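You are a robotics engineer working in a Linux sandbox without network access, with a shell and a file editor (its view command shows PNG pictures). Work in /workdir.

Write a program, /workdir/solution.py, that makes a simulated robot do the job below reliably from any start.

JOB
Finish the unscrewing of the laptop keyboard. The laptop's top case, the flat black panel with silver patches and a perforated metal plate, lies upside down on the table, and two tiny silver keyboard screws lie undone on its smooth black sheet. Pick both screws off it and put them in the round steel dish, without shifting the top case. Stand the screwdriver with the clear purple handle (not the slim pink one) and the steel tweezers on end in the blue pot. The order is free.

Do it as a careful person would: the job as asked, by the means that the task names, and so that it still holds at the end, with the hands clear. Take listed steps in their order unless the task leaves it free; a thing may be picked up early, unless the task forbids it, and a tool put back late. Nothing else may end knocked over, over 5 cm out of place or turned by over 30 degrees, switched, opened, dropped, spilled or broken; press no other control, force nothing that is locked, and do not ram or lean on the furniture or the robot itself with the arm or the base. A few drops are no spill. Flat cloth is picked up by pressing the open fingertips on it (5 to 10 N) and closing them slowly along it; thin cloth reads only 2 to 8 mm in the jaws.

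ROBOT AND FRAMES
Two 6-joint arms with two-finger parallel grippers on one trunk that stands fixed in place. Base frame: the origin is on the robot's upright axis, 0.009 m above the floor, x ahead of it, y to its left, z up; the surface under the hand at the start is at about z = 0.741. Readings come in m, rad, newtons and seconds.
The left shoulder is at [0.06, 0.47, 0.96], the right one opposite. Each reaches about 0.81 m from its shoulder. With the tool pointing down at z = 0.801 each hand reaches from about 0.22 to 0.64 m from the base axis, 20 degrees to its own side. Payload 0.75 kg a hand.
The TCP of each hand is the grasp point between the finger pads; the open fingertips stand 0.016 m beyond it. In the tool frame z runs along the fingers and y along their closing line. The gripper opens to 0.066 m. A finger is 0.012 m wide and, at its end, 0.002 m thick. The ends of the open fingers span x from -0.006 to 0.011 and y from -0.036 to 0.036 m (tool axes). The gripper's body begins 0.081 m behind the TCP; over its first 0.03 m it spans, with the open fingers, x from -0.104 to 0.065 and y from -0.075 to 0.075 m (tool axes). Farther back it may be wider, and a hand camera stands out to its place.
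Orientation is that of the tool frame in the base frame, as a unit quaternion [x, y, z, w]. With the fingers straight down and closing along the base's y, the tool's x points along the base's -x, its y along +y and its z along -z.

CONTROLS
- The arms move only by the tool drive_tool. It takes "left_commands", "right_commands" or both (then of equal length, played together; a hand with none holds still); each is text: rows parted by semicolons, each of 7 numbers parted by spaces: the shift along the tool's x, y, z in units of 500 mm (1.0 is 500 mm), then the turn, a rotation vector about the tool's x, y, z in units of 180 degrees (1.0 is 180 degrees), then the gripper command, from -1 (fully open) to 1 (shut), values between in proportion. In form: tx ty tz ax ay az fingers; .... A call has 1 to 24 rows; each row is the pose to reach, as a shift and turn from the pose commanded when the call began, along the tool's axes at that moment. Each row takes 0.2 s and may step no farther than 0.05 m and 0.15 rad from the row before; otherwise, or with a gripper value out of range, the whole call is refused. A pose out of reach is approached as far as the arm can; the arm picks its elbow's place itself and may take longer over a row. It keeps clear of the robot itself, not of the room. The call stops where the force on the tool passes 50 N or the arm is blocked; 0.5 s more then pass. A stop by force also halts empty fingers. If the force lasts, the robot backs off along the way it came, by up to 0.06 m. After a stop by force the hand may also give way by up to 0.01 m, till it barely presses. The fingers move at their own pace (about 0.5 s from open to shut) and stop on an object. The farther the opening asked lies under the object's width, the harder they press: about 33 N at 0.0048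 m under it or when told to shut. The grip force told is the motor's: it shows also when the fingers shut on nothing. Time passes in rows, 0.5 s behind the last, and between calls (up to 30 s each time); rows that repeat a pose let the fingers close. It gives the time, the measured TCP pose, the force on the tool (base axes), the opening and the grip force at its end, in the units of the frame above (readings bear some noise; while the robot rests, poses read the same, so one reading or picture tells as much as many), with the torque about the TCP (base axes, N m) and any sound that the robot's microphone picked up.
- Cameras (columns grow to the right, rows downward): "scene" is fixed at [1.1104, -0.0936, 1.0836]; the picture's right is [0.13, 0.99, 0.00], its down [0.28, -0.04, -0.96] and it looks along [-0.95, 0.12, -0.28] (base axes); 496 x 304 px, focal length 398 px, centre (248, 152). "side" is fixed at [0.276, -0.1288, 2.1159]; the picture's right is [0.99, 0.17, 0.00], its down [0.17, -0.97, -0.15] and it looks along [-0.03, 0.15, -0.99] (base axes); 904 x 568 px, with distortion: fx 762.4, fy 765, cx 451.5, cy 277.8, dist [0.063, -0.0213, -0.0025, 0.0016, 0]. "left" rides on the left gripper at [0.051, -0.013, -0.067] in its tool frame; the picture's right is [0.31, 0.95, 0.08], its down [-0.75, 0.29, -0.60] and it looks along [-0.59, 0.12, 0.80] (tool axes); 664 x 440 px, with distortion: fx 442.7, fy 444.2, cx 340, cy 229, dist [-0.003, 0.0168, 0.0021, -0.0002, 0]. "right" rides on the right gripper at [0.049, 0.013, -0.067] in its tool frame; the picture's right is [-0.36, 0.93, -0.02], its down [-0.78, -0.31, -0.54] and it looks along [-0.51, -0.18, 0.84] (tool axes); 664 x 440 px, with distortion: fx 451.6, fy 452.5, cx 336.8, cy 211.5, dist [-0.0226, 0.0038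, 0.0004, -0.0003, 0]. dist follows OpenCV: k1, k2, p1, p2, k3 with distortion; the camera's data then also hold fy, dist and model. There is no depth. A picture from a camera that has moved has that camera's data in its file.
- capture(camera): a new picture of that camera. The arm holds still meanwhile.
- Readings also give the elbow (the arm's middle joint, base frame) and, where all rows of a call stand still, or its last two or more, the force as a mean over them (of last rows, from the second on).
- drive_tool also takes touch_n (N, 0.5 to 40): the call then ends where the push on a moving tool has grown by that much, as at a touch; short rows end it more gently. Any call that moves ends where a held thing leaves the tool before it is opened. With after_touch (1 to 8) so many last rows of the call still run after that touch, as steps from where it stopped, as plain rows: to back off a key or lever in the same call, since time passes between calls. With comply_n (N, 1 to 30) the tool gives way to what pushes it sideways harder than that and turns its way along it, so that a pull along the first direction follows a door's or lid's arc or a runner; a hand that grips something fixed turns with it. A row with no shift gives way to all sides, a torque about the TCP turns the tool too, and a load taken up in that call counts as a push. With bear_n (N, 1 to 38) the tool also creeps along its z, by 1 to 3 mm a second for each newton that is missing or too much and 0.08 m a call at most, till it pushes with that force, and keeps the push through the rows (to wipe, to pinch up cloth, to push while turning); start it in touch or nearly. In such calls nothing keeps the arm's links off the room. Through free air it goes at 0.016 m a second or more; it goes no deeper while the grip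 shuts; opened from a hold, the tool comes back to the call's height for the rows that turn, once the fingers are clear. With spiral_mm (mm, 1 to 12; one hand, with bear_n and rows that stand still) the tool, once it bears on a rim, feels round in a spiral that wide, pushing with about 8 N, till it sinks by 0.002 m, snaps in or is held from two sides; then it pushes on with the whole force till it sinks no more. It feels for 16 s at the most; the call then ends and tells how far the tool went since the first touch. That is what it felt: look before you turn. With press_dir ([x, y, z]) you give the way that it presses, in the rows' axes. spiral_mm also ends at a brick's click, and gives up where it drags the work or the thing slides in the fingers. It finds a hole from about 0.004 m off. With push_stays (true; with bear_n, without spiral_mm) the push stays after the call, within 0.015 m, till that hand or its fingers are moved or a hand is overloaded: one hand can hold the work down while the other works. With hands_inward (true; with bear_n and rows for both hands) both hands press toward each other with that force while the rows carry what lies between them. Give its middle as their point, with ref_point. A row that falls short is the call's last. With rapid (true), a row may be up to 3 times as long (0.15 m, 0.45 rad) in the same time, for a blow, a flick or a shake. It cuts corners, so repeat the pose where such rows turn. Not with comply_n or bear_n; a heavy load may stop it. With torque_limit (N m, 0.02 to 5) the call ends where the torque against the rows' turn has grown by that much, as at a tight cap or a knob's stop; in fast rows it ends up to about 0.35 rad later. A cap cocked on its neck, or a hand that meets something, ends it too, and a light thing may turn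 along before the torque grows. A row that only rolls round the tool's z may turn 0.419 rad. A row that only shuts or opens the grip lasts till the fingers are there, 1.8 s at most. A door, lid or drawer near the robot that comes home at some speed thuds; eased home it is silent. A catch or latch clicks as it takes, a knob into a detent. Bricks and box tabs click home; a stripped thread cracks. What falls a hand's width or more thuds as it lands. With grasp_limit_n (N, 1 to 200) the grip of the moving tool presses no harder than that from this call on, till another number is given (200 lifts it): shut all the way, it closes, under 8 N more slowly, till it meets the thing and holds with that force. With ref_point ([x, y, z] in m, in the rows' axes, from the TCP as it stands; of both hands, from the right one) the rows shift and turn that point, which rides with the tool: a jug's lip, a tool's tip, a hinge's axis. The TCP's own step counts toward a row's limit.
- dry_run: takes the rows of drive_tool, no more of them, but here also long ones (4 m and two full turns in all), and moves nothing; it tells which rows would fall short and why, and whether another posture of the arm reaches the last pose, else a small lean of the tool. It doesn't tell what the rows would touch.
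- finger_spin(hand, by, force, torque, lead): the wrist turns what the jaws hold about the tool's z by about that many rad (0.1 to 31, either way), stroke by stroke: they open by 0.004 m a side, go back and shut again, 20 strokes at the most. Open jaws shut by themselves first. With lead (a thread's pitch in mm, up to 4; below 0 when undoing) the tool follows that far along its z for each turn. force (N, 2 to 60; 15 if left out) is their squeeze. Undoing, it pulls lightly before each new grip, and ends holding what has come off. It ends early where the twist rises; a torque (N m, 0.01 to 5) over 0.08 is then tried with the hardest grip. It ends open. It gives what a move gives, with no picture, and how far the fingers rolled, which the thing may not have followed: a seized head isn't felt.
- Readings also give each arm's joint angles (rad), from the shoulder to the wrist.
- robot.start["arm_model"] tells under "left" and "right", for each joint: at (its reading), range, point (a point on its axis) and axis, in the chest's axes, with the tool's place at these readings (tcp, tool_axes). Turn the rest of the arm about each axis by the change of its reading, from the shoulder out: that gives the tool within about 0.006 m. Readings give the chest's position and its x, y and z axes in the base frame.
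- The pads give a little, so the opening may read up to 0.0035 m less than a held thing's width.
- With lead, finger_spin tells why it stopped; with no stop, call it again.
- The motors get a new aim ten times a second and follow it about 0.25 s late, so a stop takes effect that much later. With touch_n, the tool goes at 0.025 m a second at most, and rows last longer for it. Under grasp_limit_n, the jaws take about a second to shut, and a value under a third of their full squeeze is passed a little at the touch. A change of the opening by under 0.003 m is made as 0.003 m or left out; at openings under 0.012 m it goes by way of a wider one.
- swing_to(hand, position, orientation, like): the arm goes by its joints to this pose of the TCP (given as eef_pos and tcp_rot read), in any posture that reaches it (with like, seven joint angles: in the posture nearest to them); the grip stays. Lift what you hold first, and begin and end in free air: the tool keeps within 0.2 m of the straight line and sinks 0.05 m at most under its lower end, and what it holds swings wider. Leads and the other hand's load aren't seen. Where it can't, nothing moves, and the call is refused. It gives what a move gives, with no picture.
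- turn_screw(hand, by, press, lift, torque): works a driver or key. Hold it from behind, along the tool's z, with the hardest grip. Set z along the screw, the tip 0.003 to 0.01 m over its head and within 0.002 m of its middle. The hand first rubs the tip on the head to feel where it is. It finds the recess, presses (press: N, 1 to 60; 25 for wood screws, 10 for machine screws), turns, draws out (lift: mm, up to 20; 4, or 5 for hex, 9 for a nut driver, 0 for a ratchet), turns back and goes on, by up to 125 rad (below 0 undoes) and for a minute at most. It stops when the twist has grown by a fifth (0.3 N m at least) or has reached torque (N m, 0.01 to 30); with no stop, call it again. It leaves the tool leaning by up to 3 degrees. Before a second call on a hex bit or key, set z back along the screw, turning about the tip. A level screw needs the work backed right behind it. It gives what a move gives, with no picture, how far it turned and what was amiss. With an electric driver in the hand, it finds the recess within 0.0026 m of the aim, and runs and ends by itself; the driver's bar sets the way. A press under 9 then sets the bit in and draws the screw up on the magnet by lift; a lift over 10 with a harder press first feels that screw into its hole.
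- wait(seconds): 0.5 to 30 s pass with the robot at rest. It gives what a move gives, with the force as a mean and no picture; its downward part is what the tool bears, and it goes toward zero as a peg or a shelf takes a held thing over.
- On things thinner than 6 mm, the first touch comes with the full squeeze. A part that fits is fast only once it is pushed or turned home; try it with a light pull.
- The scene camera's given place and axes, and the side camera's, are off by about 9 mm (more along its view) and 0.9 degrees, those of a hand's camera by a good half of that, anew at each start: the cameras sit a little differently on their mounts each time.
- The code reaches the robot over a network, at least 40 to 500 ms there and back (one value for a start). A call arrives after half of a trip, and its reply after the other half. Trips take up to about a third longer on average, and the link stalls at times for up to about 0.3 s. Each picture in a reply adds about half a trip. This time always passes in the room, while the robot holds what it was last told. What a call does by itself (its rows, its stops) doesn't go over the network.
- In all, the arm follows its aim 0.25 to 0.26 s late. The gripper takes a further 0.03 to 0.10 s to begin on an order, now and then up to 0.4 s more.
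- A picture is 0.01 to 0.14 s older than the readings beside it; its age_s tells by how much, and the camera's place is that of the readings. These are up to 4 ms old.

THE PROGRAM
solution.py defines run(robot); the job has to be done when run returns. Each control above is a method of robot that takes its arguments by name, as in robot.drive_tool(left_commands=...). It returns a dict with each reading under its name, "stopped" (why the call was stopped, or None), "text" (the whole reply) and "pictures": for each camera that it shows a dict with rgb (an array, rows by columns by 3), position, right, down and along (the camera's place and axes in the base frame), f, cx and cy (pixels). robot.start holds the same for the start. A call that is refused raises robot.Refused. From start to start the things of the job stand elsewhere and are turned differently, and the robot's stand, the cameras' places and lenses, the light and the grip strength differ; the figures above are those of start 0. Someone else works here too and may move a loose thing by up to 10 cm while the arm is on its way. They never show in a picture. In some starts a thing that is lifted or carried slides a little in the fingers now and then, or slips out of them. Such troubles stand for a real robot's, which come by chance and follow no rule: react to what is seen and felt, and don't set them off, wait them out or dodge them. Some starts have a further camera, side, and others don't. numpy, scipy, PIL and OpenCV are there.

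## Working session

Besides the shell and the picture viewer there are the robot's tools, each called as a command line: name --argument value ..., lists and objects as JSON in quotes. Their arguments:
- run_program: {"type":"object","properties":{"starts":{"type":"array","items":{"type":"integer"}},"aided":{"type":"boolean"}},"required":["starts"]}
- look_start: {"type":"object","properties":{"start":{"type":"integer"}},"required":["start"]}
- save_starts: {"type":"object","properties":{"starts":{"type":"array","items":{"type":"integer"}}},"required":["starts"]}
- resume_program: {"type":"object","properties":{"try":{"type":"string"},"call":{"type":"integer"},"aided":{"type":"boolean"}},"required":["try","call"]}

Start 0 reads:
t: 0.0
left_eef_pos: [0.3376, 0.1088, 1.0335]
left_tcp_rot: [0.0, 1.0, 0.005, -0.004]
left_ft_force: [0.2, 0.6, 0.8]
left_ft_torque: [0.02, -0.07, 0.0]
left_width: 0.0659
left_gripper_force: 0.0
left_joint angles: [0.916, 0.349, 0.0, 1.183, 0.0, 1.623, 0.915]
left_elbow: [0.156, 0.3441, 1.2219]
right_eef_pos: [0.3155, -0.1607, 1.037]
right_tcp_rot: [0.0, 1.0, -0.005, -0.003]
right_ft_force: [-0.1, -2.0, -0.9]
right_ft_torque: [-0.05, 0.0, -0.01]
right_width: 0.0659
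right_gripper_force: 0.1
right_joint angles: [0.88, 0.152, 0.0, 1.456, 0.0, 1.548, 0.878]
right_elbow: [0.126, -0.3901, 1.2481]
chest position: [0.0001, -0.0001, 0.96]
chest axes: [[1.0, 0.0, 0.0], [0.0, 1.0, 0.0], [0.0, 0.0, 1.0]]
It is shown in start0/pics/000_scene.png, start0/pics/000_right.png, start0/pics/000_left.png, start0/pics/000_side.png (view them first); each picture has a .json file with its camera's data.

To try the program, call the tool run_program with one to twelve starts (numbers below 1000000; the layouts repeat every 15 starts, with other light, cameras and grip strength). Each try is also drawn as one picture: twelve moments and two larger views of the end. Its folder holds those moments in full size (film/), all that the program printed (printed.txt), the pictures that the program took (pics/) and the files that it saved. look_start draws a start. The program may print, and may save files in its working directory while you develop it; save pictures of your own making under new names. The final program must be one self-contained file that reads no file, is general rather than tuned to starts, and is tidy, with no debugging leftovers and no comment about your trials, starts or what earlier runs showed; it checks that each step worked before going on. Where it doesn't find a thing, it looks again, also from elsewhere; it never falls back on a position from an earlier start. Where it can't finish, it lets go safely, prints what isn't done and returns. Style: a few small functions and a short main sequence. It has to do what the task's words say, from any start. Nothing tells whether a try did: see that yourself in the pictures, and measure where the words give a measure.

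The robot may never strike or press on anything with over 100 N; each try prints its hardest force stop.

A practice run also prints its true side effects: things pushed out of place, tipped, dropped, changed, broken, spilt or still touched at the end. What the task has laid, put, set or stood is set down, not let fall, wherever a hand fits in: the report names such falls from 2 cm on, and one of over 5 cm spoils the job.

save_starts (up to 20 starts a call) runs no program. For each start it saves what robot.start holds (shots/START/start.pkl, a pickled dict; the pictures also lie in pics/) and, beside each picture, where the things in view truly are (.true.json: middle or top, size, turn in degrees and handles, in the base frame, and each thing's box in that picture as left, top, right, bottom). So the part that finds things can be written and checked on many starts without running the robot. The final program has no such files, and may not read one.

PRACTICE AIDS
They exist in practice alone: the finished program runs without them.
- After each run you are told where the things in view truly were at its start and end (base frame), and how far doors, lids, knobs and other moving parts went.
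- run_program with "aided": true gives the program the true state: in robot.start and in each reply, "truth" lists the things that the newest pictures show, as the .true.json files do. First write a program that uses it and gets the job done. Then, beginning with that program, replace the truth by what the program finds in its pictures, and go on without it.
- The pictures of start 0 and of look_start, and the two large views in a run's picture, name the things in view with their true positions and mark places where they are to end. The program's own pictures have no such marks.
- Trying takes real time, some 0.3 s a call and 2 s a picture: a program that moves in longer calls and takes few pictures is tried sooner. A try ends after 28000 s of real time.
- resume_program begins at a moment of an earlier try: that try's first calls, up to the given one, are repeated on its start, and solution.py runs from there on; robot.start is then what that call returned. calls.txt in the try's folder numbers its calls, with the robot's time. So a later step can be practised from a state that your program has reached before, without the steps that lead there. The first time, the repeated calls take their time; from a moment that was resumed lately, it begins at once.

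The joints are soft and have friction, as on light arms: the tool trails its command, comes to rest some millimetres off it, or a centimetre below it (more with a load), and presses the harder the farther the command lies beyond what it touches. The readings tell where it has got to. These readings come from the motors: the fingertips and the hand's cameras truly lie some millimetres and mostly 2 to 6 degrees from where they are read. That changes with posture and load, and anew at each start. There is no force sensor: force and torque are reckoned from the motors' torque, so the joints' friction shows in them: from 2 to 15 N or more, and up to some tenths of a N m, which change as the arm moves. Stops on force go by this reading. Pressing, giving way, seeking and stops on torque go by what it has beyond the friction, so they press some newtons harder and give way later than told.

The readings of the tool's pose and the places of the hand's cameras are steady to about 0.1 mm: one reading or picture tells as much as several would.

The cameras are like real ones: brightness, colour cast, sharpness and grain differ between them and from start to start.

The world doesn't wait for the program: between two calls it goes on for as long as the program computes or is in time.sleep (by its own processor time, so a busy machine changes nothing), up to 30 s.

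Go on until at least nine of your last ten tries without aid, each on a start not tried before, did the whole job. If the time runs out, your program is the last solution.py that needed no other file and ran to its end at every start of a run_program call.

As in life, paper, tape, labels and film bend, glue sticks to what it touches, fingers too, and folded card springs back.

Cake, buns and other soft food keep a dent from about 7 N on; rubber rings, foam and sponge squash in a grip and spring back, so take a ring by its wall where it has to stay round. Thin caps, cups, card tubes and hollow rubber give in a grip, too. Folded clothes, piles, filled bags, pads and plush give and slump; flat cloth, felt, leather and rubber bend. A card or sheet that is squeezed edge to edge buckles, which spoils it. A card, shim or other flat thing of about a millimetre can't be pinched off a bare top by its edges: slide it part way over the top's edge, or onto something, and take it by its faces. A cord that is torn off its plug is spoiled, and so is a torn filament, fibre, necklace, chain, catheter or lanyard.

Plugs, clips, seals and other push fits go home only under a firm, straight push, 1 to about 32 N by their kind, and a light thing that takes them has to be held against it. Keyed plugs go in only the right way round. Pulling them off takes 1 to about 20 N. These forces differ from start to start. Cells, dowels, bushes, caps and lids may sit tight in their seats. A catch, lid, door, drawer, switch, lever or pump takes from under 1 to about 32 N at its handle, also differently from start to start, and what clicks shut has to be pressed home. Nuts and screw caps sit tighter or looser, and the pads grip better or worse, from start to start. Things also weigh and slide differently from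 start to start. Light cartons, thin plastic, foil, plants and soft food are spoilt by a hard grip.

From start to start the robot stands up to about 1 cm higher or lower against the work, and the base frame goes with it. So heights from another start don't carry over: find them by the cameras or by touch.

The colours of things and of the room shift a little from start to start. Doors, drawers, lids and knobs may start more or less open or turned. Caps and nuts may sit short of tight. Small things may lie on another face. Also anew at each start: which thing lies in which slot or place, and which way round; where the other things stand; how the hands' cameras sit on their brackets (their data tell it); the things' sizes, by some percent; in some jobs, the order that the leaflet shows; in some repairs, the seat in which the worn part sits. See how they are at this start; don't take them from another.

```bash
cd /workdir; ls -laR . | head -60; for f in start0/pics/*.json; do echo $f; cat $f; echo; done; nproc; free -g; python3 -V; pip list 2>/dev/null | head -50
```

```text
.:
total 16
drwxr-xr-x  4 agent agent 4096 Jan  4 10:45 .
drwxr-xr-x 22 root  root  4096 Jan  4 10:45 ..
drwxr-xr-x  2 agent agent 4096 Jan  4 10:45 pics
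drwxr-xr-x  3 agent agent 4096 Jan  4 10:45 start0

./pics:
total 8
drwxr-xr-x 2 agent agent 4096 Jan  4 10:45 .
drwxr-xr-x 4 agent agent 4096 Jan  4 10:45 ..

./start0:
total 12
drwxr-xr-x 3 agent agent 4096 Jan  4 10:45 .
drwxr-xr-x 4 agent agent 4096 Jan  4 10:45 ..
drwxr-xr-x 2 agent agent 4096 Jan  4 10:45 pics

./start0/pics:
total 1592
drwxr-xr-x 2 agent agent   4096 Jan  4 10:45 .
drwxr-xr-x 3 agent agent   4096 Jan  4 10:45 ..
-rw-r--r-- 1 agent agent    275 Jan  1  1970 000_left.json
-rw-r--r-- 1 agent agent 382670 Jan  1  1970 000_left.png
-rw-r--r-- 1 agent agent    278 Jan  1  1970 000_right.json
-rw-r--r-- 1 agent agent 418024 Jan  1  1970 000_right.png
-rw-r--r-- 1 agent agent    195 Jan  1  1970 000_scene.json
-rw-r--r-- 1 agent agent 201889 Jan  1  1970 000_scene.png
-rw-r--r-- 1 agent agent    275 Jan  1  1970 000_side.json
-rw-r--r-- 1 agent agent 591665 Jan  1  1970 000_side.png
start0/pics/000_left.json
{"position": [0.2877, 0.0964, 1.1014], "right": [-0.3061, 0.9492, -0.0732], "down": [0.7512, 0.288, 0.5939], "along": [0.5848, 0.1269, -0.8012], "f": 442.7, "cx": 340.0, "cy": 229.0, "fy": 444.2, "dist": [-0.003, 0.0168, 0.0021, -0.0002, 0], "model": "radial", "age_s": 0.03}
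start0/pics/000_right.json
{"position": [0.2675, -0.1466, 1.1043], "right": [0.3593, 0.9331, 0.0074], "down": [0.7862, -0.307, 0.5364], "along": [0.5028, -0.1869, -0.8439], "f": 451.6, "cx": 336.8, "cy": 211.5, "fy": 452.5, "dist": [-0.0226, 0.0038, 0.0004, -0.0003, 0], "model": "radial", "age_s": 0.019}
start0/pics/000_scene.json
{"position": [1.1104, -0.0936, 1.0836], "right": [0.1271, 0.9919, 0.0], "down": [0.281, -0.036, -0.959], "along": [-0.9513, 0.1219, -0.2833], "f": 398.5, "cx": 248.0, "cy": 152.0, "age_s": 0.101}
start0/pics/000_side.json
{"position": [0.276, -0.1288, 2.1159], "right": [0.9857, 0.1688, 0.0], "down": [0.1669, -0.9746, -0.1495], "along": [-0.0252, 0.1474, -0.9888], "f": 762.4, "cx": 451.5, "cy": 277.8, "fy": 765.0, "dist": [0.063, -0.0213, -0.0025, 0.0016, 0], "model": "radial", "age_s": 0.058}
2
               total        used        free      shared  buff/cache   available
Mem:               3           0           3           0           0           3
Swap:              0           0           0
Python 3.13.15
```

View /workdir/start0/pics/000_scene.png

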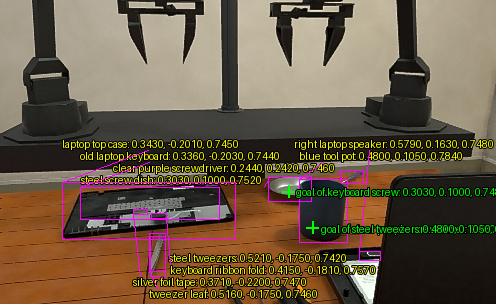

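View /workdir/start0/pics/000_side.png

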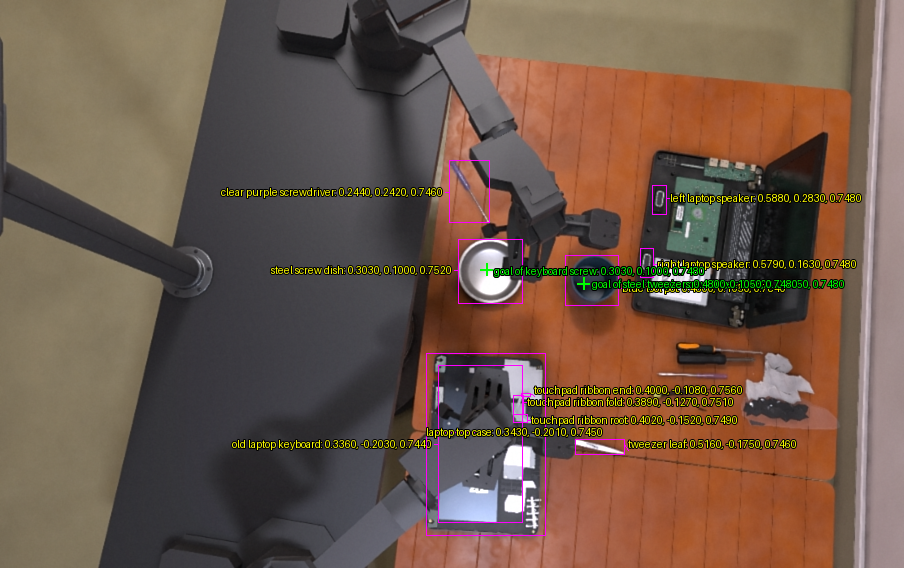

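View /workdir/start0/pics/000_left.png

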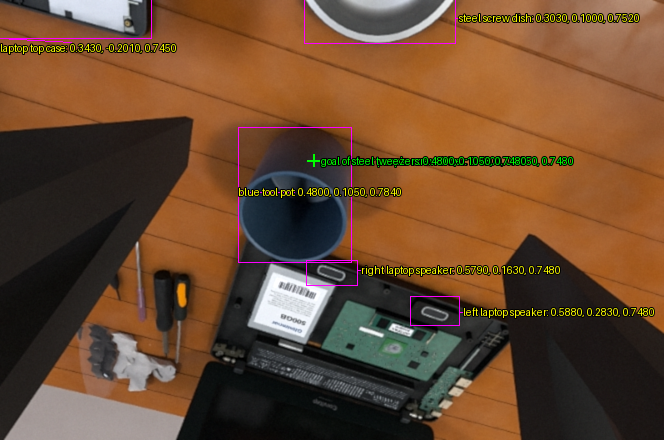

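View /workdir/start0/pics/000_right.png

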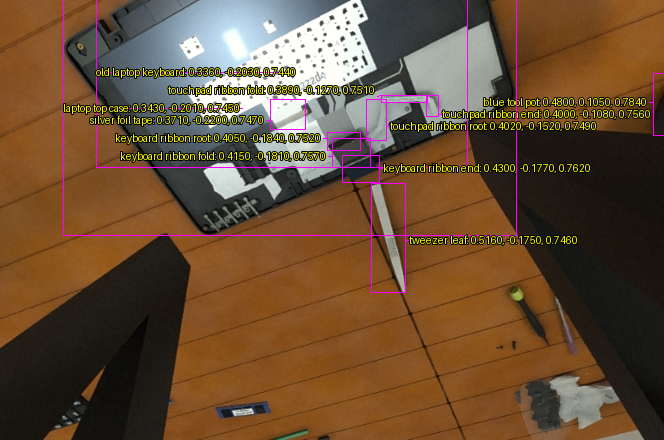

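save_starts --starts '[0,1,2,3,4,5,6,7,8,9,10,11,12,13,14,15,16,17,18,19]'

```text
shots/0: start.pkl, pics/000_scene.true.json, pics/000_right.true.json, pics/000_left.true.json, pics/000_side.true.json
shots/1: start.pkl, pics/000_scene.true.json, pics/000_right.true.json, pics/000_left.true.json, pics/000_side.true.json
shots/2: start.pkl, pics/000_scene.true.json, pics/000_right.true.json, pics/000_left.true.json, pics/000_side.true.json
shots/3: start.pkl, pics/000_scene.true.json, pics/000_right.true.json, pics/000_left.true.json, pics/000_side.true.json
shots/4: start.pkl, pics/000_scene.true.json, pics/000_right.true.json, pics/000_left.true.json, pics/000_side.true.json
shots/5: start.pkl, pics/000_scene.true.json, pics/000_right.true.json, pics/000_left.true.json, pics/000_side.true.json
shots/6: start.pkl, pics/000_scene.true.json, pics/000_right.true.json, pics/000_left.true.json, pics/000_side.true.json
shots/7: start.pkl, pics/000_scene.true.json, pics/000_right.true.json, pics/000_left.true.json, pics/000_side.true.json
shots/8: start.pkl, pics/000_scene.true.json, pics/000_right.true.json, pics/000_left.true.json, pics/000_side.true.json
shots/9: start.pkl, pics/000_scene.true.json, pics/000_right.true.json, pics/000_left.true.json, pics/000_side.true.json
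shots/10: start.pkl, pics/000_scene.true.json, pics/000_right.true.json, pics/000_left.true.json, pics/000_side.true.json
shots/11: start.pkl, pics/000_scene.true.json, pics/000_right.true.json, pics/000_left.true.json, pics/000_side.true.json
shots/12: start.pkl, pics/000_scene.true.json, pics/000_right.true.json, pics/000_left.true.json, pics/000_side.true.json
shots/13: start.pkl, pics/000_scene.true.json, pics/000_right.true.json, pics/000_left.true.json, pics/000_side.true.json
shots/14: start.pkl, pics/000_scene.true.json, pics/000_right.true.json, pics/000_left.true.json, pics/000_side.true.json
shots/15: start.pkl, pics/000_scene.true.json, pics/000_right.true.json, pics/000_left.true.json, pics/000_side.true.json
shots/16: start.pkl, pics/000_scene.true.json, pics/000_right.true.json, pics/000_left.true.json, pics/000_side.true.json
shots/17: start.pkl, pics/000_scene.true.json, pics/000_right.true.json, pics/000_left.true.json, pics/000_side.true.json
shots/18: start.pkl, pics/000_scene.true.json, pics/000_right.true.json, pics/000_left.true.json, pics/000_side.true.json
shots/19: start.pkl, pics/000_scene.true.json, pics/000_right.true.json, pics/000_left.true.json, pics/000_side.true.json
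```

```bash
cd /workdir; ls shots/0 shots/0/pics; cat shots/0/pics/000_side.true.json; echo; cat shots/0/pics/000_right.true.json; python3 -c "
import pickle, numpy, scipy, cv2, PIL
print(numpy.__version__, scipy.__version__, cv2.__version__, PIL.__version__)
d=pickle.load(open('shots/0/start.pkl','rb'))
for k,v in d.items():
    if k=='pictures':
        for c,p in v.items(): print(c,{a:(b if a!='rgb' else b.shape) for a,b in p.items()})
    else: print(k,repr(v))
"; python3 -c "import matplotlib"; python3 -c "import torch"; python3 -c "import sklearn"; which gcc g++
```

```text
shots/0:
pics
start.pkl

shots/0/pics:
000_left.json
000_left.png
000_left.true.json
000_right.json
000_right.png
000_right.true.json
000_scene.json
000_scene.png
000_scene.true.json
000_side.json
000_side.png
000_side.true.json
{"time_s": 0.0, "things": [{"name": "steel screw dish", "centre": [0.303, 0.1, 0.752], "size": [0.118, 0.115, 0.023], "yaw": -54.0, "tilt": 0, "foot_top_z": [0.741, 0.764], "box": [458, 239, 522, 303]}, {"name": "clear purple screwdriver", "centre": [0.244, 0.242, 0.746], "size": [0.135, 0.014, 0.014], "yaw": -50.0, "tilt": 2, "foot_top_z": [0.737, 0.755], "box": [449, 160, 489, 222]}, {"name": "blue tool pot", "centre": [0.48, 0.105, 0.784], "size": [0.08, 0.078, 0.085], "yaw": -110.0, "tilt": 0, "foot_top_z": [0.741, 0.826], "box": [565, 255, 618, 305]}, {"name": "steel tweezers", "centre": [0.521, -0.175, 0.742], "size": [0.125, 0.008, 0.001], "yaw": -3.0, "tilt": 0, "foot_top_z": [0.741, 0.742]}, {"name": "old laptop keyboard", "centre": [0.336, -0.203, 0.744], "size": [0.264, 0.141, 0.006], "yaw": -84.0, "tilt": 0, "foot_top_z": [0.741, 0.747], "box": [438, 365, 522, 522]}, {"name": "touchpad ribbon fold", "centre": [0.389, -0.127, 0.751], "moves": "turns", "axis":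 [0.95, 0.31, 0.0], "pivot": [0.385, -0.144, 0.748], "now": -0.0, "shut_open": [0.0, 80.0], "box": [513, 395, 523, 414]}, {"name": "keyboard ribbon fold", "centre": [0.415, -0.181, 0.757], "moves": "turns", "axis": [0.11, -0.99, 0.0], "pivot": [0.407, -0.183, 0.758], "now": -1.6, "shut_open": [0.0, 80.0]}, {"name": "keyboard ribbon end", "centre": [0.43, -0.177, 0.762], "moves": "turns", "axis": [0.11, -0.99, 0.0], "pivot": [0.424, -0.18, 0.759], "now": -0.0, "shut_open": [0.0, 80.0]}, {"name": "touchpad ribbon end", "centre": [0.4, -0.108, 0.756], "moves": "turns", "axis": [0.94, -0.34, 0.01], "pivot": [0.393, -0.11, 0.755], "now": -0.0, "shut_open": [0.0, 80.0], "box": [521, 393, 530, 396]}, {"name": "laptop top case", "centre": [0.343, -0.201, 0.745], "size": [0.302, 0.198, 0.008], "yaw": -84.0, "tilt": 0, "foot_top_z": [0.741, 0.749], "box": [426, 353, 545, 535]}, {"name": "keyboard ribbon root", "centre": [0.405, -0.184, 0.752], "moves": "turns", "axis": [0.11, -0.99, 0.0], "pivot": [0.405, -0.184, 0.747], "now": -1.8, "shut_open": [0.0, 80.0]}, {"name": "silver foil tape", "centre": [0.371, -0.22, 0.747], "handles": [[0.364, -0.221, 0.747]], "moves": "turns", "axis": [-0.11, 0.99, 0.0], "pivot": [0.378, -0.22, 0.747], "now": -0.0, "shut_open": [0.0, 150.0]}, {"name": "touchpad ribbon root", "centre": [0.402, -0.152, 0.749], "moves": "turns", "axis": [0.88, 0.47, 0.0], "pivot": [0.413, -0.164, 0.748], "now": -0.5, "shut_open": [0.0, 80.0], "box": [513, 414, 527, 422]}, {"name": "tweezer leaf", "centre": [0.516, -0.175, 0.746], "moves": "turns", "axis": [0.06, 1.0, 0.0], "pivot": [0.459, -0.171, 0.742], "now": -0.0, "shut_open": [0.0, 3.0], "box": [575, 439, 624, 454]}, {"name": "right laptop speaker", "centre": [0.579, 0.163, 0.748], "size": [0.05, 0.016, 0.008], "yaw":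 -91.0, "tilt": 0, "foot_top_z": [0.744, 0.752], "box": [640, 248, 653, 277]}, {"name": "left laptop speaker", "centre": [0.588, 0.283, 0.748], "size": [0.05, 0.018, 0.008], "yaw": -91.0, "tilt": 0, "foot_top_z": [0.744, 0.752], "box": [652, 185, 666, 214]}]}
{"time_s": 0.0, "things": [{"name": "steel screw dish", "centre": [0.303, 0.1, 0.752], "size": [0.118, 0.115, 0.023], "yaw": -54.0, "tilt": 0, "foot_top_z": [0.741, 0.764]}, {"name": "clear purple screwdriver", "centre": [0.244, 0.242, 0.746], "size": [0.135, 0.014, 0.014], "yaw": -50.0, "tilt": 2, "foot_top_z": [0.737, 0.755]}, {"name": "blue tool pot", "centre": [0.48, 0.105, 0.784], "size": [0.08, 0.078, 0.085], "yaw": -110.0, "tilt": 0, "foot_top_z": [0.741, 0.826], "box": [653, 73, 685, 135]}, {"name": "steel tweezers", "centre": [0.521, -0.175, 0.742], "size": [0.125, 0.008, 0.001], "yaw": -3.0, "tilt": 0, "foot_top_z": [0.741, 0.742]}, {"name": "old laptop keyboard", "centre": [0.336, -0.203, 0.744], "size": [0.264, 0.141, 0.006], "yaw": -84.0, "tilt": 0, "foot_top_z": [0.741, 0.747], "box": [96, -21, 467, 167]}, {"name": "touchpad ribbon fold", "centre": [0.389, -0.127, 0.751], "moves": "turns", "axis": [0.95, 0.31, 0.0], "pivot": [0.385, -0.144, 0.748], "now": -0.0, "shut_open": [0.0, 80.0], "box": [381, 95, 427, 102]}, {"name": "keyboard ribbon fold", "centre": [0.415, -0.181, 0.757], "moves": "turns", "axis": [0.11, -0.99, 0.0], "pivot": [0.407, -0.183, 0.758], "now": -1.6, "shut_open": [0.0, 80.0], "box": [332, 138, 370, 167]}, {"name": "keyboard ribbon end", "centre": [0.43, -0.177, 0.762], "moves": "turns", "axis": [0.11, -0.99, 0.0], "pivot": [0.424, -0.18, 0.759], "now": -0.0, "shut_open": [0.0, 80.0], "box": [342, 155, 379, 182]}, {"name": "touchpad ribbon end", "centre": [0.4, -0.108, 0.756], "moves":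 "turns", "axis": [0.94, -0.34, 0.01], "pivot": [0.393, -0.11, 0.755], "now": -0.0, "shut_open": [0.0, 80.0], "box": [426, 95, 438, 116]}, {"name": "laptop top case", "centre": [0.343, -0.201, 0.745], "size": [0.302, 0.198, 0.008], "yaw": -84.0, "tilt": 0, "foot_top_z": [0.741, 0.749], "box": [63, -21, 516, 235]}, {"name": "keyboard ribbon root", "centre": [0.405, -0.184, 0.752], "moves": "turns", "axis": [0.11, -0.99, 0.0], "pivot": [0.405, -0.184, 0.747], "now": -1.8, "shut_open": [0.0, 80.0], "box": [327, 132, 360, 150]}, {"name": "silver foil tape", "centre": [0.371, -0.22, 0.747], "handles": [[0.364, -0.221, 0.747]], "moves": "turns", "axis": [-0.11, 0.99, 0.0], "pivot": [0.378, -0.22, 0.747], "now": -0.0, "shut_open": [0.0, 150.0], "box": [270, 99, 305, 129]}, {"name": "touchpad ribbon root", "centre": [0.402, -0.152, 0.749], "moves": "turns", "axis": [0.88, 0.47, 0.0], "pivot": [0.413, -0.164, 0.748], "now": -0.5, "shut_open": [0.0, 80.0], "box": [366, 99, 386, 140]}, {"name": "tweezer leaf", "centre": [0.516, -0.175, 0.746], "moves": "turns", "axis": [0.06, 1.0, 0.0], "pivot": [0.459, -0.171, 0.742], "now": -0.0, "shut_open": [0.0, 3.0], "box": [371, 183, 405, 292]}, {"name": "right laptop speaker", "centre": [0.579, 0.163, 0.748], "size": [0.05, 0.016, 0.008], "yaw": -91.0, "tilt": 0, "foot_top_z": [0.744, 0.752]}, {"name": "left laptop speaker", "centre": [0.588, 0.283, 0.748], "size": [0.05, 0.018, 0.008], "yaw": -91.0, "tilt": 0, "foot_top_z": [0.744, 0.752]}]}2.3.5 1.16.1 4.12.0 12.3.0
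stopped None
text 't: 0.0\nleft_eef_pos: [0.3376, 0.1088, 1.0335]\nleft_tcp_rot: [0.0, 1.0, 0.005, -0.004]\nleft_ft_force: [0.2, 0.6, 0.8]\nleft_ft_torque: [0.02, -0.07, 0.0]\nleft_width: 0.0659\nleft_gripper_force: 0.0\nleft_joint angles: [0.916, 0.349, 0.0, 1.183, 0.0, 1.623, 0.915]\nleft_elbow: [0.156, 0.3441, 1.2219]\nright_eef_pos: [0.3155, -0.1607, 1.037]\nright_tcp_rot: [0.0, 1.0, -0.005, -0.003]\nright_ft_force: [-0.1, -2.0, -0.9]\nright_ft_torque: [-0.05, 0.0, -0.01]\nright_width: 0.0659\nright_gripper_force: 0.1\nright_joint angles: [0.88, 0.152, 0.0, 1.456, 0.0, 1.548, 0.878]\nright_elbow: [0.126, -0.3901, 1.2481]\nchest position: [0.0001, -0.0001, 0.96]\nchest axes: [[1.0, 0.0, 0.0], [0.0, 1.0, 0.0], [0.0, 0.0, 1.0]]'
t 0.0
left_eef_pos [0.3376, 0.1088, 1.0335]
left_tcp_rot [0.0, 1.0, 0.005, -0.004]
left_ft_force [0.2, 0.6, 0.8]
left_ft_torque [0.02, -0.07, 0.0]
left_width 0.0659
left_gripper_force 0.0
left_joint angles [0.916, 0.349, 0.0, 1.183, 0.0, 1.623, 0.915]
left_elbow [0.156, 0.3441, 1.2219]
right_eef_pos [0.3155, -0.1607, 1.037]
right_tcp_rot [0.0, 1.0, -0.005, -0.003]
right_ft_force [-0.1, -2.0, -0.9]
right_ft_torque [-0.05, 0.0, -0.01]
right_width 0.0659
right_gripper_force 0.1
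right_joint angles [0.88, 0.152, 0.0, 1.456, 0.0, 1.548, 0.878]
right_elbow [0.126, -0.3901, 1.2481]
chest position [0.0001, -0.0001, 0.96]
chest axes [[1.0, 0.0, 0.0], [0.0, 1.0, 0.0], [0.0, 0.0, 1.0]]
scene {'position': array([ 1.1104, -0.0936,  1.0836]), 'right': array([0.1271, 0.9919, 0.    ]), 'down': array([ 0.281, -0.036, -0.959]), 'along': array([-0.9513,  0.1219, -0.2833]), 'f': 398.5, 'cx': 248.0, 'cy': 152.0, 'age_s': 0.101, 'rgb': (304, 496, 3)}
right {'position': array([ 0.2675, -0.1466,  1.1043]), 'right': array([0.3593, 0.9331, 0.0074]), 'down': array([ 0.7862, -0.307 ,  0.5364]), 'along': array([ 0.5028, -0.1869, -0.8439]), 'f': 451.6, 'cx': 336.8, 'cy': 211.5, 'fy': 452.5, 'dist': array([-0.0226,  0.0038,  0.0004, -0.0003,  0.    ]), 'model': 'radial', 'age_s': 0.019, 'rgb': (440, 664, 3)}
left {'position': array([0.2877, 0.0964, 1.1014]), 'right': array([-0.3061,  0.9492, -0.0732]), 'down': array([0.7512, 0.288 , 0.5939]), 'along': array([ 0.5848,  0.1269, -0.8012]), 'f': 442.7, 'cx': 340.0, 'cy': 229.0, 'fy': 444.2, 'dist': array([-0.003 ,  0.0168,  0.0021, -0.0002,  0.    ]), 'model': 'radial', 'age_s': 0.03, 'rgb': (440, 664, 3)}
side {'position': array([ 0.276 , -0.1288,  2.1159]), 'right': array([0.9857, 0.1688, 0.    ]), 'down': array([ 0.1669, -0.9746, -0.1495]), 'along': array([-0.0252,  0.1474, -0.9888]), 'f': 762.4, 'cx': 451.5, 'cy': 277.8, 'fy': 765.0, 'dist': array([ 0.063 , -0.0213, -0.0025,  0.0016,  0.    ]), 'model': 'radial', 'age_s': 0.058, 'rgb': (568, 904, 3)}
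arm_model {'left': {'at': [0.91577, 0.34819, 0.0, 1.18403, 0.0007, 1.62298, 0.91473], 'range': [[-3.05433, 3.05433], [-1.81514, 1.22173], [0.0, 0.0], [0.03491, 3.10669], [-3.05433, 3.05433], [-1.8326, 2.19911], [-3.05433, 3.05433]], 'point': [[0.06, 0.47, -0.048], [0.06, 0.47, 0.0], [0.06, 0.47, 0.0], [0.1565, 0.3444, 0.2617], [0.2782, 0.1859, 0.2694], [0.3391, 0.1067, 0.2732], [0.3382, 0.1078, 0.1685]], 'axis': [[0.0, 0.0, -1.0], [0.793, 0.6092, 0.0], [0.0, 0.0, 0.0], [0.793, 0.6092, 0.0], [-0.6087, 0.7924, -0.0385], [0.793, 0.6092, -0.0007], [0.0089, -0.0105, 0.9999]], 'slides': [False, False, False, False, False, False, False], 'tcp': [0.3374, 0.1088, 0.0735], 'tool_axes': [[-1.0, 0.0002, 0.0081], [0.0003, 0.9999, 0.0105], [-0.0081, 0.0105, -0.9999]]}, 'right': {'at': [0.88034, 0.15132, 0.0, 1.4563, -0.00035, 1.54776, 0.87877], 'range': [[-3.05433, 3.05433], [-1.81514, 1.22173], [0.0, 0.0], [0.03491, 3.10669], [-3.05433, 3.05433], [-1.8326, 2.19911], [-3.05433, 3.05433]], 'point': [[0.06, -0.47, -0.0481], [0.06, -0.47, 0.0], [0.06, -0.47, 0.0], [0.1263, -0.3898, 0.2876], [0.2536, -0.2357, 0.2803], [0.3172, -0.1586, 0.2766], [0.3163, -0.1597, 0.1719]], 'axis': [[0.0, 0.0, 1.0], [-0.771, 0.6368, 0.0], [0.0, 0.0, 0.0], [-0.771, 0.6368, 0.0], [0.6364, 0.7705, -0.0367], [-0.771, 0.6368, -0.0003], [-0.0084, -0.0107, -0.9999]], 'slides': [False, False, False, False, False, False, False], 'tcp': [0.3156, -0.1607, 0.0769], 'tool_axes': [[-1.0, -0.0009, 0.0076], [-0.0009, 0.9999, -0.0107], [-0.0076, -0.0107, -0.9999]]}}Traceback (most recent call last):
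  File "<string>", line 1, in <module>
    import matplotlib
ModuleNotFoundError: No module named 'matplotlib'
Traceback (most recent call last):
  File "<string>", line 1, in <module>
    import torch
ModuleNotFoundError: No module named 'torch'
Traceback (most recent call last):
  File "<string>", line 1, in <module>
    import sklearn
ModuleNotFoundError: No module named 'sklearn'
which: no gcc in (/usr/local/sbin:/usr/local/bin:/usr/sbin:/usr/bin:/sbin:/bin)
which: no g++ in (/usr/local/sbin:/usr/local/bin:/usr/sbin:/usr/bin:/sbin:/bin)
```

```bash
cd /workdir; mkdir -p dev v; cat > dev/sum.py <<'E'
import json,glob,pickle,sys,os
import numpy as np, cv2
for s in range(20):
    d=pickle.load(open(f'shots/{s}/start.pkl','rb'))
    T={}
    for f in glob.glob(f'shots/{s}/pics/*.true.json'):
        for t in json.load(open(f))['things']: T[t['name']]=t
    print('START',s,list(d['pictures']),d['left_eef_pos'],d['right_eef_pos'],d['chest position'], d['pictures']['scene']['position'], d['pictures'].get('side',{}).get('position'))
    for n,t in T.items():
        if 'ribbon' in n or 'speaker' in n or 'foil' in n or 'old lap' in n or 'leaf' in n: continue
        print('   ',n,t['centre'],t.get('size'),t.get('yaw'),t.get('tilt'),t.get('foot_top_z'))
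E
python3 dev/sum.py
```

```text
START 0 ['scene', 'right', 'left', 'side'] [0.3376, 0.1088, 1.0335] [0.3155, -0.1607, 1.037] [0.0001, -0.0001, 0.96] [ 1.1104 -0.0936  1.0836] [ 0.276  -0.1288  2.1159]
    steel screw dish [0.303, 0.1, 0.752] [0.118, 0.115, 0.023] -54.0 0 [0.741, 0.764]
    clear purple screwdriver [0.244, 0.242, 0.746] [0.135, 0.014, 0.014] -50.0 2 [0.737, 0.755]
    blue tool pot [0.48, 0.105, 0.784] [0.08, 0.078, 0.085] -110.0 0 [0.741, 0.826]
    steel tweezers [0.521, -0.175, 0.742] [0.125, 0.008, 0.001] -3.0 0 [0.741, 0.742]
    laptop top case [0.343, -0.201, 0.745] [0.302, 0.198, 0.008] -84.0 0 [0.741, 0.749]
START 1 ['scene', 'right', 'left', 'side'] [0.3334, 0.12, 1.0464] [0.2637, -0.1215, 1.0954] [-0.0001, 0.0, 0.96] [1.1736 0.193  1.2429] [ 0.6281 -0.1114  1.7491]
    steel screw dish [0.272, 0.087, 0.759] [0.118, 0.115, 0.023] 16.0 0 [0.747, 0.77]
    clear purple screwdriver [0.416, 0.321, 0.752] [0.135, 0.014, 0.014] -19.0 2 [0.743, 0.761]
    blue tool pot [0.465, 0.079, 0.79] [0.08, 0.078, 0.085] 78.0 0 [0.747, 0.832]
    steel tweezers [0.617, -0.159, 0.748] [0.125, 0.008, 0.001] 14.0 0 [0.747, 0.748]
    laptop top case [0.349, -0.189, 0.751] [0.302, 0.198, 0.008] -90.0 0 [0.747, 0.756]
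    hard drive [0.612, 0.184, 0.754] [0.07, 0.1, 0.007] -121.0 0 [0.75, 0.757]
START 2 ['scene', 'right', 'left', 'side'] [0.3185, 0.1537, 1.014] [0.3212, -0.1494, 1.0148] [0.0001, 0.0, 0.96] [0.5152 0.8716 1.1116] [0.6343 0.0211 1.709 ]
    steel screw dish [0.364, 0.03, 0.755] [0.118, 0.115, 0.023] -113.0 0 [0.744, 0.766]
    clear purple screwdriver [0.387, 0.295, 0.749] [0.135, 0.014, 0.014] 56.0 2 [0.74, 0.758]
    blue tool pot [0.428, 0.16, 0.786] [0.08, 0.078, 0.085] 129.0 0 [0.744, 0.829]
    steel tweezers [0.523, -0.022, 0.744] [0.125, 0.008, 0.001] -5.0 0 [0.744, 0.745]
    laptop top case [0.336, -0.218, 0.748] [0.302, 0.198, 0.008] -93.0 0 [0.744, 0.752]
    hard drive [0.619, 0.127, 0.75] [0.07, 0.1, 0.007] -143.0 0 [0.746, 0.753]
START 3 ['scene', 'right', 'left', 'side'] [0.3955, 0.4697, 1.0365] [0.0662, -0.7384, 1.1346] [-0.0001, -0.0001, 0.9599] [-0.2425 -1.4838  1.147 ] [ 0.3731 -0.3454  2.1963]
    steel screw dish [0.26, -0.882, 0.771] [0.118, 0.115, 0.023] -68.0 0 [0.76, 0.782]
    clear purple screwdriver [0.393, -0.708, 0.765] [0.135, 0.014, 0.014] 106.0 2 [0.756, 0.774]
    blue tool pot [0.426, -0.911, 0.802] [0.08, 0.078, 0.085] 160.0 0 [0.76, 0.845]
    steel tweezers [0.196, -1.054, 0.76] [0.125, 0.008, 0.001] -41.0 0 [0.76, 0.761]
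    laptop top case [0.009, -0.809, 0.764] [0.302, 0.198, 0.008] -174.0 0 [0.76, 0.768]
START 4 ['scene', 'right', 'left', 'side'] [0.3185, 0.1547, 1.0256] [0.2747, -0.0932, 1.0783] [-0.0, -0.0001, 0.96] [ 0.6238 -0.6582  1.1339] [0.1818 0.2725 1.7778]
    steel screw dish [0.266, 0.066, 0.766] [0.118, 0.115, 0.023] 175.0 0 [0.755, 0.777]
    keyboard screw [0.256, -0.133, 0.762] [0.004, 0.004, 0.003] -90.0 0 [0.76, 0.763]
    clear purple screwdriver [0.374, 0.363, 0.76] [0.135, 0.014, 0.014] 61.0 2 [0.751, 0.769]
    blue tool pot [0.48, 0.212, 0.797] [0.08, 0.078, 0.085] -105.0 0 [0.755, 0.84]
    steel tweezers [0.523, -0.124, 0.755] [0.125, 0.008, 0.001] 26.0 0 [0.755, 0.756]
    laptop top case [0.323, -0.166, 0.759] [0.302, 0.198, 0.008] -89.0 0 [0.755, 0.763]
START 5 ['scene', 'right', 'left', 'side'] [0.4168, 0.316, 1.0571] [0.348, -0.0633, 1.0141] [-0.0001, 0.0001, 0.9601] [1.0742 0.3254 1.1762] [0.3621 0.1389 1.76  ]
    steel screw dish [0.269, 0.144, 0.756] [0.118, 0.115, 0.023] 170.0 0 [0.745, 0.767]
    clear purple screwdriver [0.287, 0.361, 0.75] [0.135, 0.014, 0.014] 59.0 2 [0.741, 0.759]
    blue tool pot [0.466, 0.137, 0.787] [0.08, 0.078, 0.085] 172.0 0 [0.745, 0.83]
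    steel tweezers [0.536, 0.001, 0.745] [0.125, 0.008, 0.001] 25.0 0 [0.745, 0.746]
    laptop top case [0.35, -0.116, 0.749] [0.302, 0.198, 0.008] -85.0 0 [0.745, 0.753]
START 6 ['scene', 'right', 'left', 'side'] [0.3961, 0.4706, 1.091] [0.2851, -0.3495, 1.0967] [0.0, -0.0, 0.9602] [0.8743 0.7191 1.3766] [ 0.4688 -0.2709  2.1261]
    steel screw dish [0.469, -0.595, 0.769] [0.118, 0.115, 0.023] -99.0 0 [0.758, 0.781]
    clear purple screwdriver [0.726, -0.58, 0.763] [0.135, 0.014, 0.014] -21.0 2 [0.754, 0.772]
    blue tool pot [0.511, -0.768, 0.801] [0.08, 0.078, 0.085] 94.0 0 [0.758, 0.843]
START 7 ['scene', 'right', 'left', 'side'] [0.3426, 0.2403, 1.0508] [0.289, -0.0261, 1.0401] [0.0001, -0.0, 0.9599] [0.7285 0.7667 1.1303] [0.105  0.1009 1.7174]
    keyboard screw [0.274, -0.102, 0.748] [0.004, 0.004, 0.003] -89.0 0 [0.747, 0.75]
    steel screw dish [0.266, 0.159, 0.753] [0.118, 0.115, 0.023] -142.0 0 [0.741, 0.764]
    clear purple screwdriver [0.321, 0.322, 0.747] [0.135, 0.014, 0.014] -30.0 2 [0.738, 0.756]
    blue tool pot [0.453, 0.174, 0.784] [0.08, 0.078, 0.085] -37.0 0 [0.741, 0.827]
    steel tweezers [0.548, 0.019, 0.742] [0.125, 0.008, 0.001] 77.0 0 [0.741, 0.743]
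    laptop top case [0.343, -0.128, 0.746] [0.302, 0.198, 0.008] -87.0 0 [0.741, 0.75]
START 8 ['scene', 'right', 'left', 'side'] [0.3487, 0.0606, 1.0097] [0.3473, -0.2334, 1.0551] [0.0, -0.0, 0.9601] [ 0.9882 -0.297   1.0638] [ 0.3352 -0.0127  1.7147]
    steel screw dish [0.265, 0.019, 0.752] [0.118, 0.115, 0.023] -94.0 0 [0.741, 0.763]
    clear purple screwdriver [0.426, 0.147, 0.746] [0.135, 0.014, 0.014] -50.0 2 [0.737, 0.755]
    blue tool pot [0.442, 0.026, 0.783] [0.08, 0.078, 0.085] 88.0 0 [0.741, 0.826]
    steel tweezers [0.475, -0.157, 0.741] [0.125, 0.008, 0.001] -81.0 0 [0.741, 0.742]
    laptop top case [0.294, -0.251, 0.745] [0.302, 0.198, 0.008] -100.0 0 [0.741, 0.749]
START 9 ['scene', 'right', 'left', 'side'] [0.3334, 0.1179, 1.0252] [0.3291, -0.1302, 1.025] [-0.0, 0.0, 0.96] [ 0.5778 -0.7465  1.0976] [0.3571 0.0774 1.7511]
    steel screw dish [0.36, 0.025, 0.766] [0.118, 0.115, 0.023] 94.0 0 [0.754, 0.777]
    clear purple screwdriver [0.373, 0.166, 0.76] [0.135, 0.014, 0.014] -145.0 2 [0.75, 0.769]
    blue tool pot [0.499, 0.167, 0.797] [0.08, 0.078, 0.085] 120.0 0 [0.754, 0.839]
    steel tweezers [0.518, -0.176, 0.755] [0.125, 0.008, 0.001] -81.0 0 [0.754, 0.756]
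    laptop top case [0.333, -0.208, 0.759] [0.302, 0.198, 0.008] -99.0 0 [0.754, 0.763]
START 10 ['scene', 'right', 'left', 'side'] [0.3066, 0.3709, 1.0721] [0.2896, 0.0135, 1.0277] [0.0, -0.0001, 0.96] [1.1558 0.1849 1.2211] [0.5777 0.5822 1.873 ]
    steel screw dish [0.368, 0.671, 0.771] [0.118, 0.115, 0.023] 59.0 0 [0.76, 0.782]
    clear purple screwdriver [0.182, 0.838, 0.765] [0.135, 0.014, 0.014] -50.0 2 [0.756, 0.774]
    blue tool pot [0.417, 0.827, 0.802] [0.08, 0.078, 0.085] -92.0 0 [0.76, 0.845]
START 11 ['scene', 'right', 'left', 'side'] [0.3957, 0.4698, 1.0362] [0.2445, -0.377, 1.1433] [-0.0002, -0.0001, 0.96] [ 1.3178 -0.8808  1.2256] [0.8315 0.0737 1.9757]
    steel screw dish [0.539, -0.503, 0.77] [0.118, 0.115, 0.023] 44.0 0 [0.759, 0.782]
    clear purple screwdriver [0.723, -0.276, 0.764] [0.135, 0.014, 0.014] 49.0 2 [0.755, 0.773]
    blue tool pot [0.801, -0.524, 0.802] [0.08, 0.078, 0.085] -101.0 0 [0.759, 0.844]
    steel tweezers [0.657, -0.718, 0.76] [0.125, 0.008, 0.001] 6.0 0 [0.759, 0.76]
START 12 ['scene', 'right', 'left', 'side'] [0.3218, 0.1487, 1.0172] [0.3609, -0.2125, 1.0485] [0.0001, 0.0001, 0.96] [ 0.8735 -0.5855  1.1399] [0.2797 0.0638 1.8015]
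    steel screw dish [0.307, 0.041, 0.758] [0.118, 0.115, 0.023] 41.0 0 [0.746, 0.769]
    clear purple screwdriver [0.49, 0.292, 0.751] [0.135, 0.014, 0.014] 55.0 2 [0.742, 0.761]
    blue tool pot [0.453, 0.104, 0.789] [0.08, 0.078, 0.085] -124.0 0 [0.746, 0.831]
    steel tweezers [0.544, -0.2, 0.747] [0.125, 0.008, 0.001] -166.0 0 [0.746, 0.747]
    laptop top case [0.332, -0.223, 0.751] [0.302, 0.198, 0.008] -96.0 0 [0.746, 0.755]
    memory module [0.659, 0.154, 0.754] [0.068, 0.022, 0.003] -41.0 0 [0.752, 0.755]
START 13 ['scene', 'right', 'left', 'side'] [0.336, 0.1126, 1.0207] [0.2636, -0.1215, 1.0837] [-0.0, -0.0, 0.9602] [ 1.1077 -0.2483  1.0547] [ 0.5519 -0.1688  1.7034]
    keyboard screw [0.288, -0.204, 0.758] [0.004, 0.004, 0.003] 77.0 0 [0.756, 0.76]
    steel screw dish [0.39, 0.023, 0.762] [0.118, 0.115, 0.023] -79.0 0 [0.751, 0.774]
    clear purple screwdriver [0.405, 0.16, 0.756] [0.135, 0.014, 0.014] 129.0 2 [0.747, 0.765]
    blue tool pot [0.564, 0.123, 0.793] [0.08, 0.078, 0.085] 119.0 0 [0.751, 0.836]
    steel tweezers [0.544, -0.201, 0.751] [0.125, 0.008, 0.001] 100.0 0 [0.751, 0.752]
    laptop top case [0.358, -0.239, 0.755] [0.302, 0.198, 0.008] -97.0 0 [0.751, 0.759]
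START 14 ['scene', 'right', 'left', 'side'] [0.3739, 0.1885, 1.0231] [0.323, -0.1445, 1.023] [0.0001, 0.0, 0.9601] [ 0.8809 -0.4272  1.0616] [ 0.1215 -0.0349  1.7077]
    steel screw dish [0.259, 0.068, 0.764] [0.118, 0.115, 0.023] -82.0 0 [0.752, 0.775]
    clear purple screwdriver [0.306, 0.185, 0.758] [0.135, 0.014, 0.014] -161.0 2 [0.748, 0.767]
    blue tool pot [0.446, 0.144, 0.795] [0.08, 0.078, 0.085] 174.0 0 [0.752, 0.837]
    steel tweezers [0.5, -0.055, 0.753] [0.125, 0.008, 0.001] -79.0 0 [0.752, 0.754]
    laptop top case [0.312, -0.193, 0.757] [0.302, 0.198, 0.008] -87.0 0 [0.752, 0.761]
START 15 ['scene', 'right', 'left', 'side'] [0.3256, 0.1405, 1.0556] [0.3338, -0.1172, 1.0106] [0.0, -0.0002, 0.96] [ 0.89   -0.5067  1.1533] [ 0.1611 -0.0809  1.7612]
    steel screw dish [0.303, 0.1, 0.752] [0.118, 0.115, 0.023] -54.0 0 [0.741, 0.764]
    clear purple screwdriver [0.244, 0.242, 0.746] [0.135, 0.014, 0.014] -50.0 2 [0.737, 0.755]
    blue tool pot [0.48, 0.105, 0.784] [0.08, 0.078, 0.085] -110.0 0 [0.741, 0.826]
    steel tweezers [0.521, -0.175, 0.742] [0.125, 0.008, 0.001] -3.0 0 [0.741, 0.742]
    laptop top case [0.343, -0.201, 0.745] [0.302, 0.198, 0.008] -84.0 0 [0.741, 0.749]
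    yellow-capped precision screwdriver [0.672, -0.057, 0.746] [0.105, 0.011, 0.011] 15.0 1 [0.74, 0.753]
START 16 ['scene', 'right', 'left', 'side'] [0.3133, 0.1661, 1.0401] [0.2755, -0.091, 1.0888] [-0.0, -0.0001, 0.9598] [ 0.7658 -0.6594  1.1916] [0.5295 0.1958 1.7908]
    steel screw dish [0.272, 0.087, 0.759] [0.118, 0.115, 0.023] 16.0 0 [0.747, 0.77]
    clear purple screwdriver [0.416, 0.321, 0.752] [0.135, 0.014, 0.014] -18.0 2 [0.743, 0.761]
    blue tool pot [0.465, 0.079, 0.79] [0.08, 0.078, 0.085] 78.0 0 [0.747, 0.832]
    steel tweezers [0.617, -0.159, 0.748] [0.125, 0.008, 0.001] 14.0 0 [0.747, 0.748]
    laptop top case [0.349, -0.189, 0.751] [0.302, 0.198, 0.008] -90.0 0 [0.747, 0.756]
    hard drive [0.612, 0.184, 0.754] [0.07, 0.1, 0.007] -121.0 0 [0.75, 0.757]
START 17 ['scene', 'right', 'left', 'side'] [0.3221, 0.147, 1.0603] [0.2807, -0.0757, 1.0889] [0.0001, 0.0001, 0.9601] [-0.1669 -0.5462  1.248 ] [0.6651 0.2288 2.0584]
    steel screw dish [0.364, 0.03, 0.755] [0.118, 0.115, 0.023] -113.0 0 [0.744, 0.766]
    clear purple screwdriver [0.387, 0.295, 0.749] [0.135, 0.014, 0.014] 56.0 2 [0.74, 0.758]
    blue tool pot [0.428, 0.16, 0.786] [0.08, 0.078, 0.085] 129.0 0 [0.744, 0.829]
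    steel tweezers [0.523, -0.022, 0.744] [0.125, 0.008, 0.001] -5.0 0 [0.744, 0.745]
    laptop top case [0.336, -0.218, 0.748] [0.302, 0.198, 0.008] -93.0 0 [0.744, 0.752]
    hard drive [0.619, 0.127, 0.75] [0.07, 0.1, 0.007] -143.0 0 [0.746, 0.753]
START 18 ['scene', 'right', 'left', 'side'] [0.3954, 0.4695, 1.0363] [0.066, -0.7386, 1.1357] [0.0001, 0.0, 0.9602] [ 1.2764 -0.7573  1.4378] [ 0.3807 -0.0392  2.1636]
    steel screw dish [0.26, -0.882, 0.771] [0.118, 0.115, 0.023] -68.0 0 [0.76, 0.782]
    clear purple screwdriver [0.393, -0.709, 0.765] [0.135, 0.014, 0.014] 106.0 2 [0.756, 0.774]
    blue tool pot [0.426, -0.911, 0.802] [0.08, 0.078, 0.085] 160.0 0 [0.76, 0.845]
    steel tweezers [0.196, -1.054, 0.76] [0.125, 0.008, 0.001] -41.0 0 [0.76, 0.761]
    laptop top case [0.009, -0.809, 0.764] [0.302, 0.198, 0.008] -174.0 0 [0.76, 0.768]
START 19 ['scene', 'right', 'left', 'side'] [0.3619, 0.2095, 1.0255] [0.3467, -0.0703, 1.0239] [0.0, 0.0, 0.96] [ 0.3121 -0.7294  1.0886] [0.3019 0.3086 1.7799]
    steel screw dish [0.266, 0.066, 0.766] [0.118, 0.115, 0.023] 175.0 0 [0.755, 0.777]
    clear purple screwdriver [0.374, 0.363, 0.76] [0.135, 0.014, 0.014] 61.0 2 [0.751, 0.769]
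    blue tool pot [0.48, 0.212, 0.797] [0.08, 0.078, 0.085] -105.0 0 [0.755, 0.84]
    steel tweezers [0.523, -0.124, 0.755] [0.125, 0.008, 0.001] 26.0 0 [0.755, 0.756]
    laptop top case [0.323, -0.166, 0.759] [0.302, 0.198, 0.008] -89.0 0 [0.755, 0.763]
```

```bash
cd /workdir; cat > dev/mont.py <<'E'
import sys,cv2,numpy as np
def mont(files,out,cols,w=None,labels=None):
    ims=[]
    for i,f in enumerate(files):
        im=cv2.imread(f) if isinstance(f,str) else f.copy()
        if im is None: continue
        if w: im=cv2.resize(im,(w,int(im.shape[0]*w/im.shape[1])),interpolation=cv2.INTER_AREA if w<im.shape[1] else cv2.INTER_CUBIC)
        lab=labels[i] if labels else (f[-32:] if isinstance(f,str) else str(i))
        cv2.putText(im,lab,(3,12),0,0.4,(0,255,255),1)
        ims.append(im)
    H=max(i.shape[0] for i in ims);W=max(i.shape[1] for i in ims)
    rows=(len(ims)+cols-1)//cols
    M=np.zeros((rows*H,cols*W,3),np.uint8)
    for k,im in enumerate(ims):
        M[k//cols*H:k//cols*H+im.shape[0],k%cols*W:k%cols*W+im.shape[1]]=im
    cv2.imwrite(out,M)
if __name__=='__main__':
    mont(sys.argv[4:],sys.argv[1],int(sys.argv[2]),int(sys.argv[3]))
E
python3 dev/mont.py v/side.png 3 600 shots/{0..8}/pics/000_side.png;python3 dev/mont.py v/side2.png 3 600 shots/{9..17}/pics/000_side.png; python3 dev/mont.py v/scene.png 4 496 shots/{0..15}/pics/000_scene.png
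```

```text
(no output)
```

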